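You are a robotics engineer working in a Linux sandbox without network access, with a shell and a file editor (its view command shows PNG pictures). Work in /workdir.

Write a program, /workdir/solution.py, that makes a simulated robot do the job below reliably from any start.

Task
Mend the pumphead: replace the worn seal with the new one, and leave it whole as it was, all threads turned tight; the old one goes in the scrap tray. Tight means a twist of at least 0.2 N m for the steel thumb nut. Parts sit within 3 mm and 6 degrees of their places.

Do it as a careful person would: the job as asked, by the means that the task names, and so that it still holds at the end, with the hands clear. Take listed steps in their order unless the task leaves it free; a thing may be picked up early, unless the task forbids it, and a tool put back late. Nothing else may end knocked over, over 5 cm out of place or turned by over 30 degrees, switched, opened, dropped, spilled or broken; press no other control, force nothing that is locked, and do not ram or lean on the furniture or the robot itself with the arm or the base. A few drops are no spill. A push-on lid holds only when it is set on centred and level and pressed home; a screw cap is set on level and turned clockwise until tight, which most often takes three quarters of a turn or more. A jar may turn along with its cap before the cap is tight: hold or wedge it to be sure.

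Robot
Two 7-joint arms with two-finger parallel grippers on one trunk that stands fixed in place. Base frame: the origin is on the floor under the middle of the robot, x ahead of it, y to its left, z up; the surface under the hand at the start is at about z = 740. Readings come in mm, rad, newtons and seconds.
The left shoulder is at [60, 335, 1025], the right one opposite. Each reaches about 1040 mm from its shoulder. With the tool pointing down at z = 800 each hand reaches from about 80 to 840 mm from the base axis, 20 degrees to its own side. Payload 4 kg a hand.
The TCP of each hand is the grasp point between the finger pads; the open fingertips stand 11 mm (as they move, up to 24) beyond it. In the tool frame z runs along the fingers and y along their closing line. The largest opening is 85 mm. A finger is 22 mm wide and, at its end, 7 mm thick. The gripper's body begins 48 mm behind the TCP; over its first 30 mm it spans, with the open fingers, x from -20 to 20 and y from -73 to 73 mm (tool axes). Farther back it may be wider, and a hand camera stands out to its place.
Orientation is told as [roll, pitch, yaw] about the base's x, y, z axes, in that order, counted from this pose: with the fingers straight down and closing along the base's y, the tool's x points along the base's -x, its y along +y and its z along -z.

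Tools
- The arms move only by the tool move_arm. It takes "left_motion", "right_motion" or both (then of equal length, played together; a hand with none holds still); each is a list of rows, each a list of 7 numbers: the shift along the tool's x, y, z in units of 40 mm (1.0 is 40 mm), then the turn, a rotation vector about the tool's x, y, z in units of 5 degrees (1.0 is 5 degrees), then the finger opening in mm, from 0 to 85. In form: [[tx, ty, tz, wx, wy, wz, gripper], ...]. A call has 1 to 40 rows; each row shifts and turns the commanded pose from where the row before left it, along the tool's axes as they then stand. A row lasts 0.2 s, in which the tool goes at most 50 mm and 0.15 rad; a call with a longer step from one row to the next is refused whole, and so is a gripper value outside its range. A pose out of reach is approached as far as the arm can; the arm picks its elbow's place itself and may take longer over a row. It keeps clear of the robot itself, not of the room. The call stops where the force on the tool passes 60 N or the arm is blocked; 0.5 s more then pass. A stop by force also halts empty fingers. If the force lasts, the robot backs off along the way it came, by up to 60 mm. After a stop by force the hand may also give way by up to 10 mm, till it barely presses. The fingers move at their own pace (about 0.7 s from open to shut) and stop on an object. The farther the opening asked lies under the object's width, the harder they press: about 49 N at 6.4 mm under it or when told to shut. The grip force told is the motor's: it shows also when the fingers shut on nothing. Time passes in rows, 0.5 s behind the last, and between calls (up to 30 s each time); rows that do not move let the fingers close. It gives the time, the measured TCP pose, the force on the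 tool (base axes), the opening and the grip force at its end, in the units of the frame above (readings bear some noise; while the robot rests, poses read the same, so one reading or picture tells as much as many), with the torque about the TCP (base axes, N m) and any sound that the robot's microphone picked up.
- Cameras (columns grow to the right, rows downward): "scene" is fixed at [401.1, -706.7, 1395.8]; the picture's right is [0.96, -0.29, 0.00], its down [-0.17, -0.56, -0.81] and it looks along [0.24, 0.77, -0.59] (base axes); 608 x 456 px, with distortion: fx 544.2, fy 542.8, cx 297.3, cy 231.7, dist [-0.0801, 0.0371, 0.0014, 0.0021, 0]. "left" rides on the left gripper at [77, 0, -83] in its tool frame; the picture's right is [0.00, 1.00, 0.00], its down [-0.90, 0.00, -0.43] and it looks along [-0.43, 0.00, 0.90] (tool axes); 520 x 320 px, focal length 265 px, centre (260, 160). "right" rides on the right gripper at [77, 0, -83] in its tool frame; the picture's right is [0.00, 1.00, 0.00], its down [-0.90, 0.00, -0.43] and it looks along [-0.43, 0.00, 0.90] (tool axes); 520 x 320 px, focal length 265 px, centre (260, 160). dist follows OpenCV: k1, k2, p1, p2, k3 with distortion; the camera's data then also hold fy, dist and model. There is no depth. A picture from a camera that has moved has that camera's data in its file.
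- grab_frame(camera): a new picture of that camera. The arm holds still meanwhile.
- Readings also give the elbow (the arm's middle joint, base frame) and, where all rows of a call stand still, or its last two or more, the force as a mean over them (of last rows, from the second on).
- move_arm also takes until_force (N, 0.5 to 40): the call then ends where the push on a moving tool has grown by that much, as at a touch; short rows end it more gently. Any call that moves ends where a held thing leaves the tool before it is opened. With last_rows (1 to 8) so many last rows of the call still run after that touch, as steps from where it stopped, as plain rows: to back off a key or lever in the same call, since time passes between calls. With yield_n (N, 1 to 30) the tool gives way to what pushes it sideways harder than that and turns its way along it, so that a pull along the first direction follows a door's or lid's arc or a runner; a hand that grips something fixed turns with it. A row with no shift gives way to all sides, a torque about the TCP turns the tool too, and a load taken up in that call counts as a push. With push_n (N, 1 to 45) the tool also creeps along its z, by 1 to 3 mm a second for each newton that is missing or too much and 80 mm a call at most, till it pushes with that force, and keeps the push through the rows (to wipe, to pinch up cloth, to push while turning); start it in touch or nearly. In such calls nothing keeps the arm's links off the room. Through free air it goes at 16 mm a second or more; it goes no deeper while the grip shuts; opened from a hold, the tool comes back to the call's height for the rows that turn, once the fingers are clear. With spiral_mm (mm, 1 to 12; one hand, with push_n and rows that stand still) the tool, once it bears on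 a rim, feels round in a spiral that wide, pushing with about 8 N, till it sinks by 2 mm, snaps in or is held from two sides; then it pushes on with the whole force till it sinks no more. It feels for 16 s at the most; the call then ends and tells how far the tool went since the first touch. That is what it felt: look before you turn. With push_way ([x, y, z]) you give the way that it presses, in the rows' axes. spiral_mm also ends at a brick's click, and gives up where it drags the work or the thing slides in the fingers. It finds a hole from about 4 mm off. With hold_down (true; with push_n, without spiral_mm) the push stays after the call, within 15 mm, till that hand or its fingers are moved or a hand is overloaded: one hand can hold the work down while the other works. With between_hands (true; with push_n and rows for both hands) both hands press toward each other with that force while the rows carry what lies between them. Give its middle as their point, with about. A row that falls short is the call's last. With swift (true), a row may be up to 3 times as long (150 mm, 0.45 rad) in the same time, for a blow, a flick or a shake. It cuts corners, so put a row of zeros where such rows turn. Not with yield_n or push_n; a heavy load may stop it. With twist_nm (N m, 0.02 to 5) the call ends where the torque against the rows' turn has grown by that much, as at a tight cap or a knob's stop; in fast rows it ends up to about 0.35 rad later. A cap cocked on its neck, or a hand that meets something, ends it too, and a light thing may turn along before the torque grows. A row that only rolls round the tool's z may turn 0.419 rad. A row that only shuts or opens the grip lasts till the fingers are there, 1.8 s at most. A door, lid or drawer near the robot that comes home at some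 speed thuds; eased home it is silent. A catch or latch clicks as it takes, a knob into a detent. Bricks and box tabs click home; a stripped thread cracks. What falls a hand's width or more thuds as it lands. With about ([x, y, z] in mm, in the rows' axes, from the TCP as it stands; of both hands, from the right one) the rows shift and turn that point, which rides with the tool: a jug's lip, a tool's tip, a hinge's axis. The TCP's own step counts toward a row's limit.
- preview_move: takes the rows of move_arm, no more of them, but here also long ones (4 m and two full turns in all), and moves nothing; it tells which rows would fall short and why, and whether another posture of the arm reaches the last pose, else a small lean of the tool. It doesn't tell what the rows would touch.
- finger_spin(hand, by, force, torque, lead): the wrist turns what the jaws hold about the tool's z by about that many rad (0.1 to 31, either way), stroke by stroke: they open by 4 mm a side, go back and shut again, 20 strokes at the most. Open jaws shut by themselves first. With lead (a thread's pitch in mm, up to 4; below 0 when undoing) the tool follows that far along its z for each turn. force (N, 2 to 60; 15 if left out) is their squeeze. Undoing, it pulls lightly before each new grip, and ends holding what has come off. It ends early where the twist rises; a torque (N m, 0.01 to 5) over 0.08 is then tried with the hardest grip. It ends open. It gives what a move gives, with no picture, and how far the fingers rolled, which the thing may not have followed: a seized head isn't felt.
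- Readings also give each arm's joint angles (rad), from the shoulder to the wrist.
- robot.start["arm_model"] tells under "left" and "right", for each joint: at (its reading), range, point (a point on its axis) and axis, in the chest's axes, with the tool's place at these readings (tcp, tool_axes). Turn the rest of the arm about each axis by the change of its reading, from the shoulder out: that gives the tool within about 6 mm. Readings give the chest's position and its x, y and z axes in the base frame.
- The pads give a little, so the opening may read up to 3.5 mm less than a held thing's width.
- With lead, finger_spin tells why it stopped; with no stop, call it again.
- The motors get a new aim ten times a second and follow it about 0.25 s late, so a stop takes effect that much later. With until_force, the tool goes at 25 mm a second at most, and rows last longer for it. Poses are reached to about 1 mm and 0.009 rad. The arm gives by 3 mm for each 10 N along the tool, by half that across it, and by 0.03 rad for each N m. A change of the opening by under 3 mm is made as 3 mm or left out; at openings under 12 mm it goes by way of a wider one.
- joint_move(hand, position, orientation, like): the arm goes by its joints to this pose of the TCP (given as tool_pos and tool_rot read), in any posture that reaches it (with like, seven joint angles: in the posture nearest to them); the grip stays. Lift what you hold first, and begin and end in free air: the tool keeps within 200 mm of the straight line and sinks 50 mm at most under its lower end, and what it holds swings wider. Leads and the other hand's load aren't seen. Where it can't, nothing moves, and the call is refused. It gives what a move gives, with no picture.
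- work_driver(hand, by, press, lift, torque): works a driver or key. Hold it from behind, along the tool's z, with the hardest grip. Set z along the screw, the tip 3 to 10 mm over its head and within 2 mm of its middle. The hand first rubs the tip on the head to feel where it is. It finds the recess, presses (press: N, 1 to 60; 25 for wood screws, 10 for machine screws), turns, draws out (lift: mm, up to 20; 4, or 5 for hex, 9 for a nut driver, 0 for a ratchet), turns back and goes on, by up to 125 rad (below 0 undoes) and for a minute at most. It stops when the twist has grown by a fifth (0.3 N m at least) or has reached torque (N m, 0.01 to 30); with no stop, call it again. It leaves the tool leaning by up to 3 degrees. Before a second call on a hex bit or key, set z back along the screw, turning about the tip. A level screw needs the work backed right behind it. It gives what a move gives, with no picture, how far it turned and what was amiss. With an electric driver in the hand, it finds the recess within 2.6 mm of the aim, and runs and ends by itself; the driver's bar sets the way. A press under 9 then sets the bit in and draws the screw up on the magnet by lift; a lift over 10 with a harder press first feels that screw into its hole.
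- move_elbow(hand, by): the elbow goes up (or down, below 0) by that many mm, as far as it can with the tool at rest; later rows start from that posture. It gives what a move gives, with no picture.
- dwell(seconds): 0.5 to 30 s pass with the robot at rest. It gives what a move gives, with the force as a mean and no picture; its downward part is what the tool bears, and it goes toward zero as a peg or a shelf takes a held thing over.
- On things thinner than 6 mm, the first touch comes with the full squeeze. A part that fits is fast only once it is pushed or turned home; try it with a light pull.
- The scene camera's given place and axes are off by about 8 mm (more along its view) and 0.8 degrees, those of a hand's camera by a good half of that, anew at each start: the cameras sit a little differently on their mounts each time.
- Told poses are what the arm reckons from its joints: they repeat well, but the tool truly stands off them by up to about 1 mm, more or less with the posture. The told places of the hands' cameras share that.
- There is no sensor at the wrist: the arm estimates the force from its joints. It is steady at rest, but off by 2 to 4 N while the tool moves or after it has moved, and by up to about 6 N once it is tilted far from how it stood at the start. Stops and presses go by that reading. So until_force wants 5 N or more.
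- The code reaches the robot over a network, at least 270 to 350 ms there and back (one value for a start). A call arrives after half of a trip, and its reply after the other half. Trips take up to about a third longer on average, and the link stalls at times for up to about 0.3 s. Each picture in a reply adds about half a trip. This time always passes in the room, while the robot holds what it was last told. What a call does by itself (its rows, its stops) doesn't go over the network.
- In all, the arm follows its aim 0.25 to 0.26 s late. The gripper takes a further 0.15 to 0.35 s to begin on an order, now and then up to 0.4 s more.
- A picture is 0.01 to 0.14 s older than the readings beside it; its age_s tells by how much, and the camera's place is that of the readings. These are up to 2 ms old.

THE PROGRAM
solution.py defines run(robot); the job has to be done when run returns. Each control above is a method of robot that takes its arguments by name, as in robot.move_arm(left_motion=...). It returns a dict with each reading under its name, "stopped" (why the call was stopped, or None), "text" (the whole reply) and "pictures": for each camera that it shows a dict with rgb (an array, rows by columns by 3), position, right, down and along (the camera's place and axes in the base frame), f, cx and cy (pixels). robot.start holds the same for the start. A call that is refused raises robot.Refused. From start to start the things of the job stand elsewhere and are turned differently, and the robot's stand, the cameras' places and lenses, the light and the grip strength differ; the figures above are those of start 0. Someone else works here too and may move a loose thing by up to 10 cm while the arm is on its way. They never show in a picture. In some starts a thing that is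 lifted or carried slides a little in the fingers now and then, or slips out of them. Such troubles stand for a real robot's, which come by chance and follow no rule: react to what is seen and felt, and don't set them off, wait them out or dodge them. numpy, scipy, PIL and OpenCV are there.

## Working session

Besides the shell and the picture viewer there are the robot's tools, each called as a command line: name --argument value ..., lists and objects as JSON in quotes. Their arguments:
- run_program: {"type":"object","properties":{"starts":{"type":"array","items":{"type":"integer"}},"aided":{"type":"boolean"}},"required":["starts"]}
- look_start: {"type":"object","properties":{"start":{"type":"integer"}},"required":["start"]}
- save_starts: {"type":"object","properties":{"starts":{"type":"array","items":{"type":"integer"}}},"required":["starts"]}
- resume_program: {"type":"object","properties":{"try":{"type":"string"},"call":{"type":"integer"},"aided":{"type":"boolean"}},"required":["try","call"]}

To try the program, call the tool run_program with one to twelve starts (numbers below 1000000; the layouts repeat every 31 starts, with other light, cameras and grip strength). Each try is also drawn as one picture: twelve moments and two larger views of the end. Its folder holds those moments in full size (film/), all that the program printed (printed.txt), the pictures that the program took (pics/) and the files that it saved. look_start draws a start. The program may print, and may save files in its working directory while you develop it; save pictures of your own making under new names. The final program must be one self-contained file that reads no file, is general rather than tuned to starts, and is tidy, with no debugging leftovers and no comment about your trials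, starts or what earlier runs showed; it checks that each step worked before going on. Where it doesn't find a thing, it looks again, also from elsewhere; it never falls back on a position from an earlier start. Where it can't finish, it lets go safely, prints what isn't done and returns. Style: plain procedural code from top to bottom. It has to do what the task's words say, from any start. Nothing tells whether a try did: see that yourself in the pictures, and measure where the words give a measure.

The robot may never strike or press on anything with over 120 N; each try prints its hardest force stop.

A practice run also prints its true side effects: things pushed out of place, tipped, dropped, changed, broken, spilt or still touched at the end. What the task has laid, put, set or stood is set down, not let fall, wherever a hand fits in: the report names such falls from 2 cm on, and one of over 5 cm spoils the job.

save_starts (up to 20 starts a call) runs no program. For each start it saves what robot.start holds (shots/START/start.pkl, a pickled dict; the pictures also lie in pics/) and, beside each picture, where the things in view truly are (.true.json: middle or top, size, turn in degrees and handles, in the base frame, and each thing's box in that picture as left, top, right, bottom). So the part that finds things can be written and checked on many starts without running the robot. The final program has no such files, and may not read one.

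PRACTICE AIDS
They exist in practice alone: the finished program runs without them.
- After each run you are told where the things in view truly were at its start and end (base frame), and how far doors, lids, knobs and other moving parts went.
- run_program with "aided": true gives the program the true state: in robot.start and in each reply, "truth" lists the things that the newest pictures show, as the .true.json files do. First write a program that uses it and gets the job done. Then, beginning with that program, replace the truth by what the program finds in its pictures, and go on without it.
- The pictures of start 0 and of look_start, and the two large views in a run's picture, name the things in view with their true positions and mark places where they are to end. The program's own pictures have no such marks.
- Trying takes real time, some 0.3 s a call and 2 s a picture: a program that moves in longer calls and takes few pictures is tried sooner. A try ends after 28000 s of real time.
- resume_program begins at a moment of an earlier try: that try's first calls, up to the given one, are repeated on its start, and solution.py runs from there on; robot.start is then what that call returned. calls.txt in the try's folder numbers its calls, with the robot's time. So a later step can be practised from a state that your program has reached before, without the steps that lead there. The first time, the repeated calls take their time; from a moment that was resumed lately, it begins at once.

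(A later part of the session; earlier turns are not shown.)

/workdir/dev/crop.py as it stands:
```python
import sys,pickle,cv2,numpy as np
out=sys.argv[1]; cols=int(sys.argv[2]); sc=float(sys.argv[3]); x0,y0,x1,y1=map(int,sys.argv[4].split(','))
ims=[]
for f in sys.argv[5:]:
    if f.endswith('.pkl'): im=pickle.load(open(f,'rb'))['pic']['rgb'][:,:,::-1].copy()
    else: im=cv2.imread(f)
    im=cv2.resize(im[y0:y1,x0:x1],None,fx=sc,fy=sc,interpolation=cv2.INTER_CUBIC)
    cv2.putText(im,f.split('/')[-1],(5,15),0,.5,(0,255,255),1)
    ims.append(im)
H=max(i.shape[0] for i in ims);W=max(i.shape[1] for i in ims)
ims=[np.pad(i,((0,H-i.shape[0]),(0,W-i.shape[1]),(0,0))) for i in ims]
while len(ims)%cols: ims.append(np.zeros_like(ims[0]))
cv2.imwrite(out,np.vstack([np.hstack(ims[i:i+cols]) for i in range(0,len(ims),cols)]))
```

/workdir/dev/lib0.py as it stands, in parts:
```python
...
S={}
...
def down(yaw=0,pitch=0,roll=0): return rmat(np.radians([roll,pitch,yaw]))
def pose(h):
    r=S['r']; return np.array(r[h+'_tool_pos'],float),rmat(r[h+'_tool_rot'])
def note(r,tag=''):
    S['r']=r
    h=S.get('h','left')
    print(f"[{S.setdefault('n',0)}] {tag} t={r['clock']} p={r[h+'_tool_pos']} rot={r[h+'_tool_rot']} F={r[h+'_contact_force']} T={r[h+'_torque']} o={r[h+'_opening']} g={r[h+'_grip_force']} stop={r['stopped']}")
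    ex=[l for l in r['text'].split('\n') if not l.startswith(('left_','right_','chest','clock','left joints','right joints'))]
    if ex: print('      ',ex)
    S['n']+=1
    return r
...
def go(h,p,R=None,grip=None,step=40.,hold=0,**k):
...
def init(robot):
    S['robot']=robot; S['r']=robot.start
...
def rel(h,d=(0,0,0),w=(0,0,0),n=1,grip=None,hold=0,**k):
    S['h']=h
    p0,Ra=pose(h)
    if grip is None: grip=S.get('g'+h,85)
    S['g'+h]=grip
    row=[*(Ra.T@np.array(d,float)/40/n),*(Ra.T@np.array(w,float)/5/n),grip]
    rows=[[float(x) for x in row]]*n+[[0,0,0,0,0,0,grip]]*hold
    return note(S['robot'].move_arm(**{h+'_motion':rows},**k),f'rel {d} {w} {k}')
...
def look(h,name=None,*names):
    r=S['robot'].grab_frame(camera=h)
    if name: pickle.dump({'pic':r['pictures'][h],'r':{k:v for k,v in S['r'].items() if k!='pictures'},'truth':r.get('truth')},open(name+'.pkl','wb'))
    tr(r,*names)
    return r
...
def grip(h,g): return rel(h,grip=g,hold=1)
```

View /tmp/a.png

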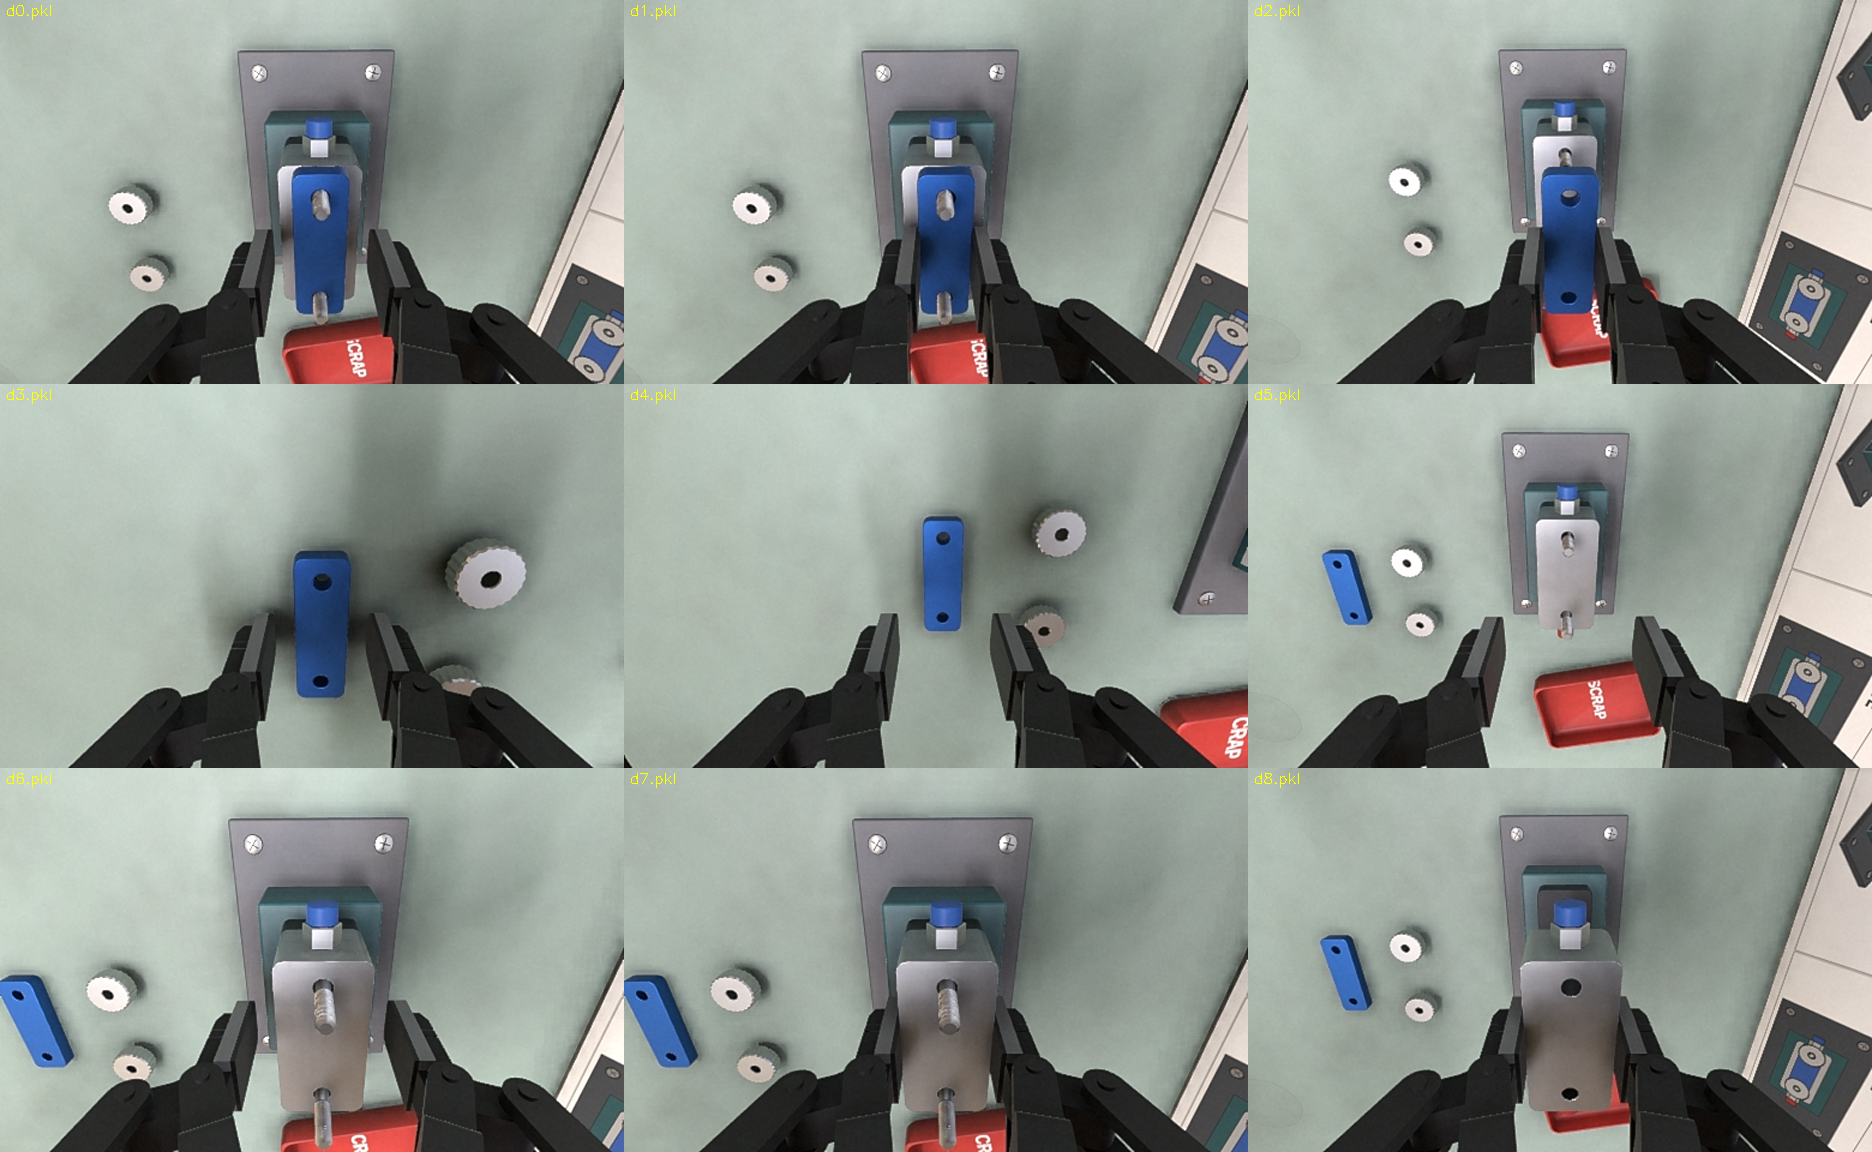

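View /tmp/c.png

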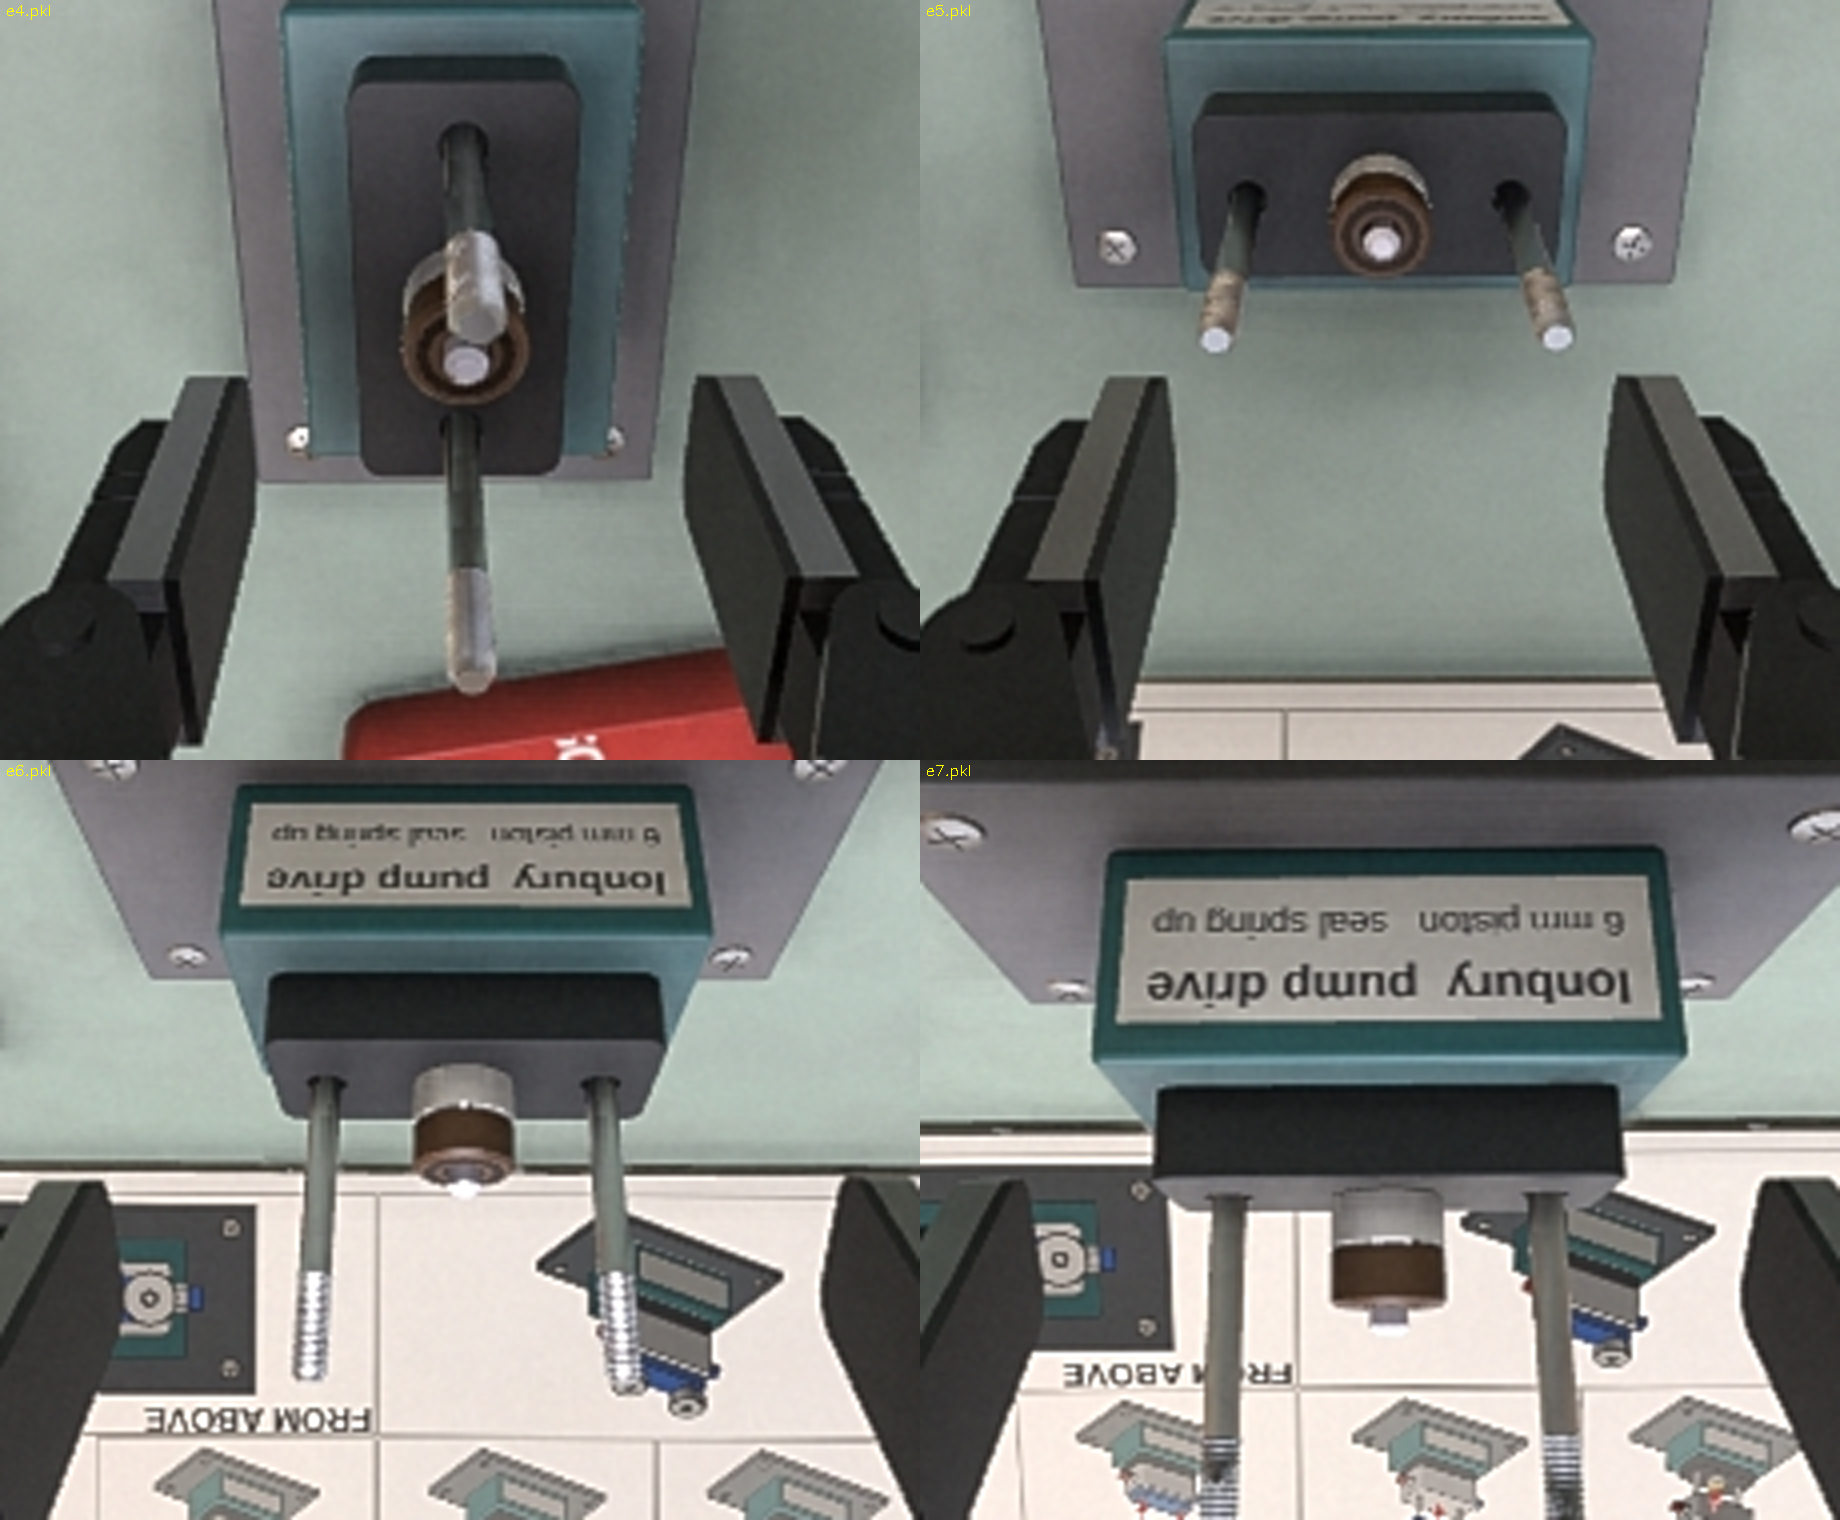

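```bash
cd /workdir; cat >> dev/lib0.py <<'E'
def settle(h,p,R,n=5,tol=0.5,gain=0.5):
    p=np.array(p,float)
    for i in range(n):
        q,Q=pose(h)
        rv=Rot.from_matrix(R@Q.T).as_rotvec()
        if np.linalg.norm((q-p)[:2])<tol and abs(q[2]-p[2])<0.8 and np.linalg.norm(rv)<0.01: break
        rel(h,tuple(np.round(gain*(p-q),2)),tuple(np.round(gain*np.degrees(rv),2)))
E
cat > dev/e6.py <<'E'
def run(robot):
    init(robot)
    h='right'; S['gright']=30
    D=down(-90)
    go(h,[688,-50,830],D,step=10); settle(h,[688,-50,830],D); look(h,'f0','seal')
    grip(h,8); look(h,'f1','seal')
    for i in range(5): rel(h,(0,0,3),n=2)
    look(h,'f2','seal','ring')
    go(h,[688,-50,900],D); look(h,'f3','seal','ring')
    go(h,[725,-233,890],D); go(h,[725,-233,780],D)
    r=rel(h,(0,0,-16),n=8,until_force=6)
    grip(h,30); look(h,'f4','seal')
    go(h,[725,-233,900],D); look(h,'f5','seal')
    go(h,[540,94,900],D); go(h,[540,94,766],D,step=20); settle(h,[540,94,766],D); look(h,'f6','seal')
    grip(h,8); look(h,'f7','seal')
    go(h,[540,94,900],D); go(h,[688,-50,900],D); look(h,'f8','seal')
    go(h,[688,-50,848],D,step=10); settle(h,[688,-50,848],D); look(h,'g0','seal')
    for i in range(10): 
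        r=rel(h,(0,0,-2),n=2)
        if r[h+'_contact_force'][2]>25: break
    look(h,'g1','seal','ring')
    grip(h,30); look(h,'g2','seal','ring')
    go(h,[688,-50,900],D); look(h,'g3','seal','ring')
E
cat dev/lib0.py dev/e6.py > solution.py
```

```text
(no output)
```

resume_program --try "runs/007_start0" --call 161 --aided true

```text
start 0: the program crashed; ended at 410 s after 26 calls; force stops 0; side effects: none; picture: runs/008_start0/film.png
truly, at the start (base frame, mm): wash housing middle [688.0, -50.0, 789.0], turned -90.0 degrees; seal middle [540.0, 94.0, 744.0], turned -150.0 degrees; steel head block middle [688.0, -50.0, 811.0], turned -90.0 degrees; clamp bar middle [688.0, -50.0, 830.0], turned -90.0 degrees; steel thumb nut middle [688.0, -25.0, 842.0], turned -90.0 degrees; steel thumb nut middle [688.0, -75.0, 842.0], turned -90.0 degrees; scrap top [725.0, -233.0, 744.0], turned -79.0 degrees; dark parts board middle [690.0, 191.0, 746.0], turned -97.0 degrees
truly, at the end (base frame, mm): wash housing middle [687.0, -50.0, 789.0], turned -90.0 degrees; backup ring middle [688.0, -50.0, 800.0], turned -91.0 degrees; seal middle [540.0, 94.0, 744.0], turned -150.0 degrees; steel head block middle [431.0, -99.0, 755.0], turned -90.0 degrees; clamp bar middle [500.0, -100.0, 744.0], turned -90.0 degrees; steel thumb nut middle [561.0, -71.0, 747.0], turned -148.0 degrees; steel thumb nut middle [560.0, -131.0, 747.0], turned -146.0 degrees; worn seal middle [725.0, -234.0, 748.0], turned -90.0 degrees; scrap top [725.0, -233.0, 744.0], turned -79.0 degrees; dark parts board middle [690.0, 191.0, 746.0], turned -97.0 degrees; scrap tray middle [725.0, -233.0, 751.0], turned -79.0 degrees
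"stopped in row 7 (right hand): the force on the tool changed by as much as was asked; the commanded pose now lies on the row's line, as far along as the tool got"]
[15] rel (0, 0, 0) (0, 0, 0) {} t=403.3 p=[725.2, -233.7, 770.4] rot=[0.0, -0.003, -1.578] F=[-0.3, -0.4, 1.8] T=[0.04, -0.07, -0.14] o=30.4 g=0.1 stop=None
        T seal [540.0, 94.0, 744.0] [18.0, 17.0, 9.0] -150.0 0 [740.0, 749.0]
        T worn seal [725.0, -234.0, 748.0] [18.0, 17.0, 9.0] -90.0 0 [744.0, 753.0]
[16] go [ 725 -233  900] {} t=405.4 p=[724.6, -232.6, 899.8] rot=[-0.002, 0.002, -1.569] F=[0.3, 0.2, 0.6] T=[0.0, 0.07, -0.13] o=30.4 g=0.2 stop=None
        T seal [540.0, 94.0, 744.0] [18.0, 17.0, 9.0] -150.0 0 [740.0, 749.0]
        T worn seal [725.0, -234.0, 748.0] [18.0, 17.0, 9.0] -90.0 0 [744.0, 753.0]
[17] go [540  94 900] {} t=408.7 p=[542.4, 90.2, 898.9] rot=[-0.002, -0.004, -1.571] F=[-0.1, -0.2, -0.1] T=[0.07, 0.06, -0.16] o=30.4 g=0.1 stop=None
       ['right hand out of reach, approached as far as the arm can: row 10 (row 10: the arm would meet the other arm; short by 4.0 mm and 0.0 rad)']
[18] go [540  94 766] {} t=409.7 p=[542.4, 90.8, 885.9] rot=[-0.002, 0.0, -1.571] F=[0.1, 0.7, -0.1] T=[-0.08, 0.12, -0.14] o=30.4 g=0.1 stop=None
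       ['right hand out of reach, approached as far as the arm can: row 1 (row 1: the arm would meet the other arm; short by 5.0 mm and 0.0 rad)']
Traceback (most recent call last):
  File "solution.py", line 100, in run
    go(h,[540,94,900],D); go(h,[540,94,766],D,step=20); settle(h,[540,94,766],D); look(h,'f6','seal')
                                                        ~~~~~~^^^^^^^^^^^^^^^^^^
  File "solution.py", line 86, in settle
    rel(h,tuple(np.round(gain*(p-q),2)),tuple(np.round(gain*np.degrees(rv),2)))
    ~~~^^^^^^^^^^^^^^^^^^^^^^^^^^^^^^^^^^^^^^^^^^^^^^^^^^^^^^^^^^^^^^^^^^^^^^^^
  File "solution.py", line 55, in rel
    return note(S['robot'].move_arm(**{h+'_motion':rows},**k),f'rel {d} {w} {k}')
                ~~~~~~~~~~~~~~~~~~~^^^^^^^^^^^^^^^^^^^^^^^^^^
Refused: row 1 steps farther than a row can; nothing moved
```

```bash
cd /workdir; d=$(ls -d runs/* | tail -1); echo $d; cat $d/printed.txt | cut -c1-170 | head -62; cd $d;  python3 ../../dev/crop.py /tmp/c.png 5 2.4 190,130,345,290 f?.pkl g?.pkl; tail -1 calls.txt
```

```text
runs/008_start0
[0] go [688 -50 830] {} t=379.6 p=[688.7, -51.0, 830.3] rot=[-0.003, 0.002, -1.567] F=[-0.2, 0.2, 1.0] T=[-0.13, 0.02, -0.04] o=30.4 g=0.0 stop=None
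[1] rel (np.float64(-0.35), np.float64(0.5), np.float64(-0.15)) (np.float64(-0.06), np.float64(-0.09), np.float64(-0.11)) {} t=380.6 p=[687.9, -49.4, 830.3] rot=[0.007, -
[2] rel (np.float64(0.05), np.float64(-0.3), np.float64(-0.15)) (np.float64(0.06), np.float64(0.2), np.float64(-0.11)) {} t=381.6 p=[687.7, -50.6, 829.7] rot=[-0.002, 0.0
[3] rel (np.float64(0.15), np.float64(0.3), np.float64(0.15)) (np.float64(-0.06), np.float64(-0.06), np.float64(-0.11)) {} t=382.6 p=[687.8, -50.5, 829.7] rot=[-0.002, 0.
[4] rel (np.float64(0.1), np.float64(0.25), np.float64(0.15)) (np.float64(-0.06), np.float64(-0.06), np.float64(-0.11)) {} t=383.6 p=[687.9, -49.8, 830.5] rot=[-0.002, 0.
        T seal [540.0, 94.0, 744.0] [18.0, 17.0, 9.0] -150.0 0 [740.0, 749.0]
        T worn seal [688.0, -50.0, 808.0] [18.0, 17.0, 9.0] -91.0 0 [804.0, 813.0]
[5] rel (0, 0, 0) (0, 0, 0) {} t=386.0 p=[687.8, -49.5, 830.5] rot=[-0.003, -0.007, -1.576] F=[-0.9, 0.1, 0.6] T=[0.0, -0.01, -0.03] o=17.2 g=36.9 stop=None
        T seal [540.0, 94.0, 744.0] [18.0, 17.0, 9.0] -150.0 0 [740.0, 749.0]
        T worn seal [688.0, -50.0, 808.0] [18.0, 17.0, 9.0] -90.0 0 [804.0, 813.0]
[6] rel (0, 0, 3) (0, 0, 0) {} t=387.7 p=[688.0, -49.9, 833.8] rot=[-0.004, -0.005, -1.576] F=[-0.7, -0.3, -0.6] T=[0.11, -0.06, -0.14] o=17.2 g=37.2 stop=None
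[7] rel (0, 0, 3) (0, 0, 0) {} t=388.9 p=[688.2, -49.8, 836.6] rot=[-0.005, -0.005, -1.576] F=[-1.9, 0.2, -1.1] T=[0.05, -0.06, -0.19] o=17.2 g=37.3 stop=None
[8] rel (0, 0, 3) (0, 0, 0) {} t=390.1 p=[688.1, -50.0, 839.4] rot=[-0.003, -0.007, -1.576] F=[-1.0, 0.4, -1.6] T=[0.03, -0.04, -0.21] o=17.2 g=37.0 stop=None
[9] rel (0, 0, 3) (0, 0, 0) {} t=391.3 p=[688.5, -49.8, 843.1] rot=[-0.004, -0.005, -1.578] F=[-0.4, 0.1, -1.2] T=[-0.04, -0.02, -0.18] o=17.2 g=37.1 stop=None
[10] rel (0, 0, 3) (0, 0, 0) {} t=392.6 p=[688.2, -49.8, 845.8] rot=[-0.004, -0.007, -1.576] F=[-0.5, 0.2, -1.5] T=[0.0, -0.03, -0.17] o=17.2 g=36.5 stop=None
        T backup ring [688.0, -50.0, 800.0] [18.0, 17.0, 8.0] -91.0 0 [796.0, 804.0]
        T seal [540.0, 94.0, 744.0] [18.0, 17.0, 9.0] -150.0 0 [740.0, 749.0]
        T worn seal [688.0, -50.0, 824.0] [18.0, 17.0, 9.0] -90.0 0 [819.0, 828.0]
[11] go [688 -50 900] {} t=394.3 p=[687.4, -50.3, 899.7] rot=[0.002, 0.003, -1.567] F=[0.3, 0.4, -0.9] T=[0.06, 0.1, -0.13] o=17.2 g=37.1 stop=None
        T backup ring [688.0, -50.0, 800.0] [18.0, 17.0, 8.0] -91.0 0 [796.0, 804.0]
        T seal [540.0, 94.0, 744.0] [18.0, 17.0, 9.0] -150.0 0 [740.0, 749.0]
        T worn seal [688.0, -50.0, 878.0] [18.0, 17.0, 9.0] -89.0 1 [873.0, 882.0]
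[12] go [ 725 -233  890] {} t=397.3 p=[724.9, -232.1, 890.0] rot=[0.004, 0.003, -1.567] F=[0.6, -0.7, 0.4] T=[0.2, 0.12, -0.13] o=17.2 g=37.4 stop=None
[13] go [ 725 -233  780] {} t=399.5 p=[724.7, -233.3, 780.0] rot=[0.0, -0.003, -1.578] F=[0.3, -0.5, 0.7] T=[0.04, -0.05, -0.17] o=17.2 g=37.1 stop=None
[14] rel (0, 0, -16) (0, 0, 0) {'until_force': 6} t=401.7 p=[725.2, -233.7, 770.4] rot=[0.0, -0.003, -1.578] F=[-0.2, -0.2, 2.4] T=[0.02, -0.07, -0.14] o=17.2 g=37.1 stop
       ["stopped in row 7 (right hand): the force on the tool changed by as much as was asked; the commanded pose now lies on the row's line, as far along as the tool got
[15] rel (0, 0, 0) (0, 0, 0) {} t=403.3 p=[725.2, -233.7, 770.4] rot=[0.0, -0.003, -1.578] F=[-0.3, -0.4, 1.8] T=[0.04, -0.07, -0.14] o=30.4 g=0.1 stop=None
        T seal [540.0, 94.0, 744.0] [18.0, 17.0, 9.0] -150.0 0 [740.0, 749.0]
        T worn seal [725.0, -234.0, 748.0] [18.0, 17.0, 9.0] -90.0 0 [744.0, 753.0]
[16] go [ 725 -233  900] {} t=405.4 p=[724.6, -232.6, 899.8] rot=[-0.002, 0.002, -1.569] F=[0.3, 0.2, 0.6] T=[0.0, 0.07, -0.13] o=30.4 g=0.2 stop=None
        T seal [540.0, 94.0, 744.0] [18.0, 17.0, 9.0] -150.0 0 [740.0, 749.0]
        T worn seal [725.0, -234.0, 748.0] [18.0, 17.0, 9.0] -90.0 0 [744.0, 753.0]
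[17] go [540  94 900] {} t=408.7 p=[542.4, 90.2, 898.9] rot=[-0.002, -0.004, -1.571] F=[-0.1, -0.2, -0.1] T=[0.07, 0.06, -0.16] o=30.4 g=0.1 stop=None
       ['right hand out of reach, approached as far as the arm can: row 10 (row 10: the arm would meet the other arm; short by 4.0 mm and 0.0 rad)']
[18] go [540  94 766] {} t=409.7 p=[542.4, 90.8, 885.9] rot=[-0.002, 0.0, -1.571] F=[0.1, 0.7, -0.1] T=[-0.08, 0.12, -0.14] o=30.4 g=0.1 stop=None
       ['right hand out of reach, approached as far as the arm can: row 1 (row 1: the arm would meet the other arm; short by 5.0 mm and 0.0 rad)']
Traceback (most recent call last):
  File "solution.py", line 100, in run
    go(h,[540,94,900],D); go(h,[540,94,766],D,step=20); settle(h,[540,94,766],D); look(h,'f6','seal')
                                                        ~~~~~~^^^^^^^^^^^^^^^^^^
  File "solution.py", line 86, in settle
    rel(h,tuple(np.round(gain*(p-q),2)),tuple(np.round(gain*np.degrees(rv),2)))
    ~~~^^^^^^^^^^^^^^^^^^^^^^^^^^^^^^^^^^^^^^^^^^^^^^^^^^^^^^^^^^^^^^^^^^^^^^^^
  File "solution.py", line 55, in rel
    return note(S['robot'].move_arm(**{h+'_motion':rows},**k),f'rel {d} {w} {k}')
                ~~~~~~~~~~~~~~~~~~~^^^^^^^^^^^^^^^^^^^^^^^^^^
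Refused: row 1 steps farther than a row can; nothing moved
186 409.7 s move_armTraceback (most recent call last):
  File "/workdir/runs/008_start0/../../dev/crop.py", line 5, in <module>
    if f.endswith('.pkl'): im=pickle.load(open(f,'rb'))['pic']['rgb'][:,:,::-1].copy()
                                          ~~~~^^^^^^^^
FileNotFoundError: [Errno 2] No such file or directory: 'g?.pkl'
```

View /tmp/c.png

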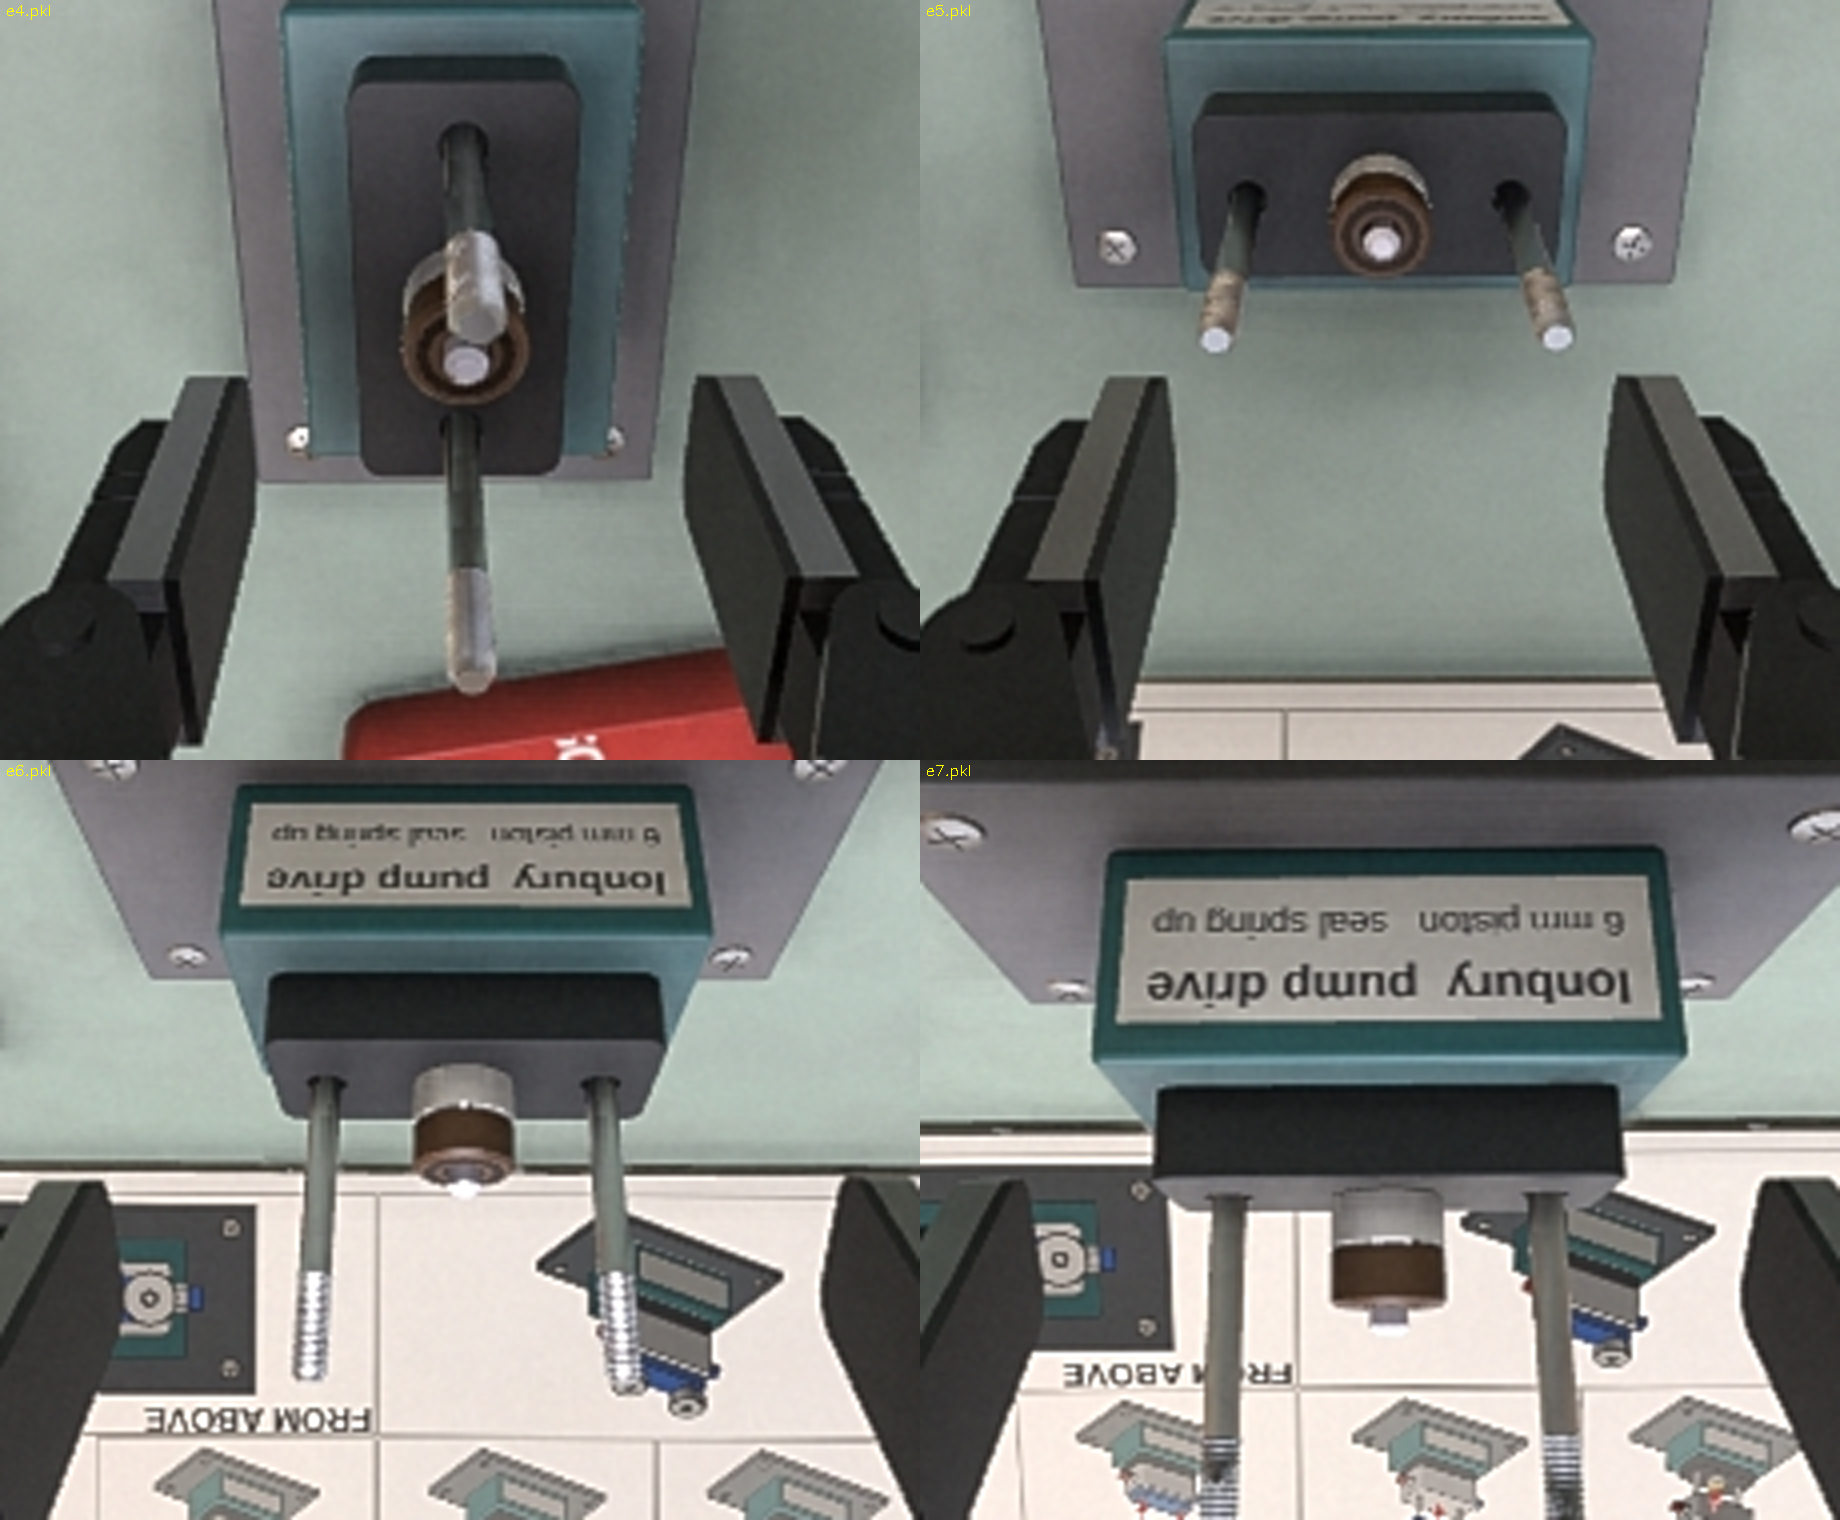

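```bash
cd /workdir; sed -i "s/f'rel {d} {w} {k}'/f'rel {np.round(d,2)} {np.round(w,2)} {k}'/; s/stop={r\['stopped'\]}/stop={(r['stopped'] or '')[:30]}/; s/'right joints'))\]/'right joints','stopped in row'))]/" dev/lib0.py; cat > dev/e7.py <<'E'
def run(robot):
    init(robot)
    h='right'; S['gright']=30
    D=down(-90)
    go('left',[350,450,1050],down(0))
    go(h,[540,94,900],D); go(h,[540,94,766],D,step=20); settle(h,[540,94,766],D); look(h,'f6','seal')
    grip(h,0); look(h,'f7','seal')
    go(h,[540,94,900],D); go(h,[688,-50,900],D); look(h,'f8','seal')
    go(h,[688,-50,848],D,step=10); settle(h,[688,-50,848],D); look(h,'g0','seal')
    for i in range(11): 
        r=rel(h,(0,0,-2),n=2)
        if r[h+'_contact_force'][2]>25: break
    look(h,'g1','seal','ring')
    grip(h,30); look(h,'g2','seal','ring')
    go(h,[688,-50,900],D); look(h,'g3','seal','ring')
    go(h,[431,-99,900],D,grip=55); go(h,[431,-99,772],D,step=20); settle(h,[431,-99,772],D)
    grip(h,0); look(h,'h0','head')
    go(h,[431,-99,900],D); go(h,[688,-50,900],D);  settle(h,[688,-50,900],D); look(h,'h1','head')
    go(h,[688,-50,886],D,step=10);settle(h,[688,-50,886],D); look(h,'h2','head')
E
cat dev/lib0.py dev/e7.py > solution.py
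```

```text
(no output)
```

resume_program --try "runs/008_start0" --call 186 --aided true

```text
start 0: the program ran to its end; ended at 467 s after 43 calls; force stops 0; side effects: ph head is still touched; picture: runs/009_start0/film.png
truly, at the start (base frame, mm): wash housing middle [688.0, -50.0, 789.0], turned -90.0 degrees; seal middle [540.0, 94.0, 744.0], turned -150.0 degrees; steel head block middle [688.0, -50.0, 811.0], turned -90.0 degrees; clamp bar middle [688.0, -50.0, 830.0], turned -90.0 degrees; steel thumb nut middle [688.0, -25.0, 842.0], turned -90.0 degrees; steel thumb nut middle [688.0, -75.0, 842.0], turned -90.0 degrees; scrap top [725.0, -233.0, 744.0], turned -79.0 degrees; dark parts board middle [690.0, 191.0, 746.0], turned -97.0 degrees
truly, at the end (base frame, mm): wash housing middle [687.0, -50.0, 789.0], turned -90.0 degrees; backup ring middle [688.0, -50.0, 800.0], turned -91.0 degrees; seal middle [688.0, -50.0, 808.0], turned -150.0 degrees; steel head block middle [688.0, -50.0, 870.0], turned -89.0 degrees; clamp bar middle [500.0, -100.0, 744.0], turned -90.0 degrees; steel thumb nut middle [561.0, -71.0, 747.0], turned -148.0 degrees; steel thumb nut middle [560.0, -131.0, 747.0], turned -146.0 degrees; worn seal middle [725.0, -234.0, 748.0], turned -90.0 degrees; scrap top [725.0, -233.0, 744.0], turned -79.0 degrees; scrap tray middle [725.0, -233.0, 751.0], turned -79.0 degrees; dark parts board middle [690.0, 191.0, 746.0], turned -97.0 degrees; pump leaflet middle [969.0, -77.0, 873.0], turned -90.0 degrees
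.0] [18.0, 17.0, 9.0] -90.0 0 [744.0, 753.0]
[22] rel [0 0 0] [0 0 0] {} t=446.0 p=[687.8, -49.7, 829.6] rot=[0.0, -0.007, -1.567] F=[0.3, 0.5, 1.0] T=[-0.06, 0.08, -0.01] o=29.6 g=0.0 stop=
        T backup ring [688.0, -50.0, 800.0] [18.0, 17.0, 8.0] -91.0 0 [796.0, 804.0]
        T seal [688.0, -50.0, 808.0] [18.0, 17.0, 9.0] -150.0 0 [804.0, 813.0]
        T worn seal [725.0, -234.0, 748.0] [18.0, 17.0, 9.0] -90.0 0 [744.0, 753.0]
[23] go [688 -50 900] {} t=447.9 p=[688.0, -50.4, 896.9] rot=[-0.002, 0.007, -1.578] F=[-0.1, -0.1, 0.8] T=[0.12, 0.01, -0.09] o=29.6 g=0.0 stop=
        T backup ring [688.0, -50.0, 800.0] [18.0, 17.0, 8.0] -91.0 0 [796.0, 804.0]
        T seal [688.0, -50.0, 808.0] [18.0, 17.0, 9.0] -150.0 0 [804.0, 813.0]
        T worn seal [725.0, -234.0, 748.0] [18.0, 17.0, 9.0] -90.0 0 [744.0, 753.0]
[24] go [431 -99 900] {} t=450.8 p=[430.8, -100.1, 900.4] rot=[0.002, -0.002, -1.567] F=[1.2, 0.3, 0.7] T=[0.07, 0.17, 0.04] o=55.6 g=0.0 stop=
[25] go [431 -99 772] {} t=453.1 p=[431.2, -99.3, 771.4] rot=[-0.002, -0.002, -1.567] F=[-0.2, 0.3, 0.9] T=[0.01, 0.03, 0.03] o=55.6 g=0.0 stop=
[26] rel [0 0 0] [0 0 0] {} t=454.9 p=[431.0, -99.4, 771.3] rot=[0.0, -0.002, -1.574] F=[0.6, 0.1, 0.8] T=[0.15, 0.18, 0.03] o=33.6 g=48.7 stop=
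        T steel head block [432.0, -99.0, 755.0] [100.0, 34.0, 30.0] -90.0 0 [740.0, 770.0]
[27] go [431 -99 900] {} t=457.0 p=[431.0, -99.1, 900.4] rot=[-0.001, -0.003, -1.574] F=[-0.1, 0.2, -4.7] T=[0.07, -0.05, -0.1] o=33.6 g=49.1 stop=
[28] go [688 -50 900] {} t=460.1 p=[688.0, -48.1, 900.1] rot=[-0.002, 0.005, -1.562] F=[0.2, -0.5, -4.8] T=[0.04, 0.05, -0.11] o=33.6 g=49.1 stop=
[29] rel [ 0.   -0.95 -0.05] [-0.14 -0.06 -0.25] {} t=461.9 p=[687.5, -48.7, 900.6] rot=[0.0, 0.005, -1.573] F=[0.3, -0.5, -4.7] T=[0.07, 0.02, -0.14] o=33.6 g=49.0 stop=
[30] rel [ 0.25 -0.65 -0.3 ] [-0.14  0.    0.06] {} t=463.1 p=[688.0, -50.0, 900.0] rot=[-0.005, -0.002, -1.573] F=[-0.3, 0.1, -4.7] T=[-0.04, -0.01, -0.14] o=33.6 g=48.9 stop=
        T steel head block [689.0, -50.0, 884.0] [100.0, 34.0, 30.0] -90.0 0 [868.0, 899.0]
[31] go [688 -50 886] {} t=464.8 p=[688.3, -50.1, 886.1] rot=[0.009, 0.003, -1.564] F=[0.0, 0.3, -3.6] T=[0.0, 0.02, -0.01] o=33.6 g=48.9 stop=
[32] rel [-0.15  0.05 -0.05] [-0.09  0.26 -0.19] {} t=466.6 p=[688.1, -50.1, 886.4] rot=[0.0, 0.0, -1.569] F=[-0.5, 0.5, -4.0] T=[-0.01, 0.02, -0.17] o=33.6 g=48.9 stop=
        T steel head block [689.0, -50.0, 870.0] [100.0, 34.0, 30.0] -89.0 0 [855.0, 885.0]
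```

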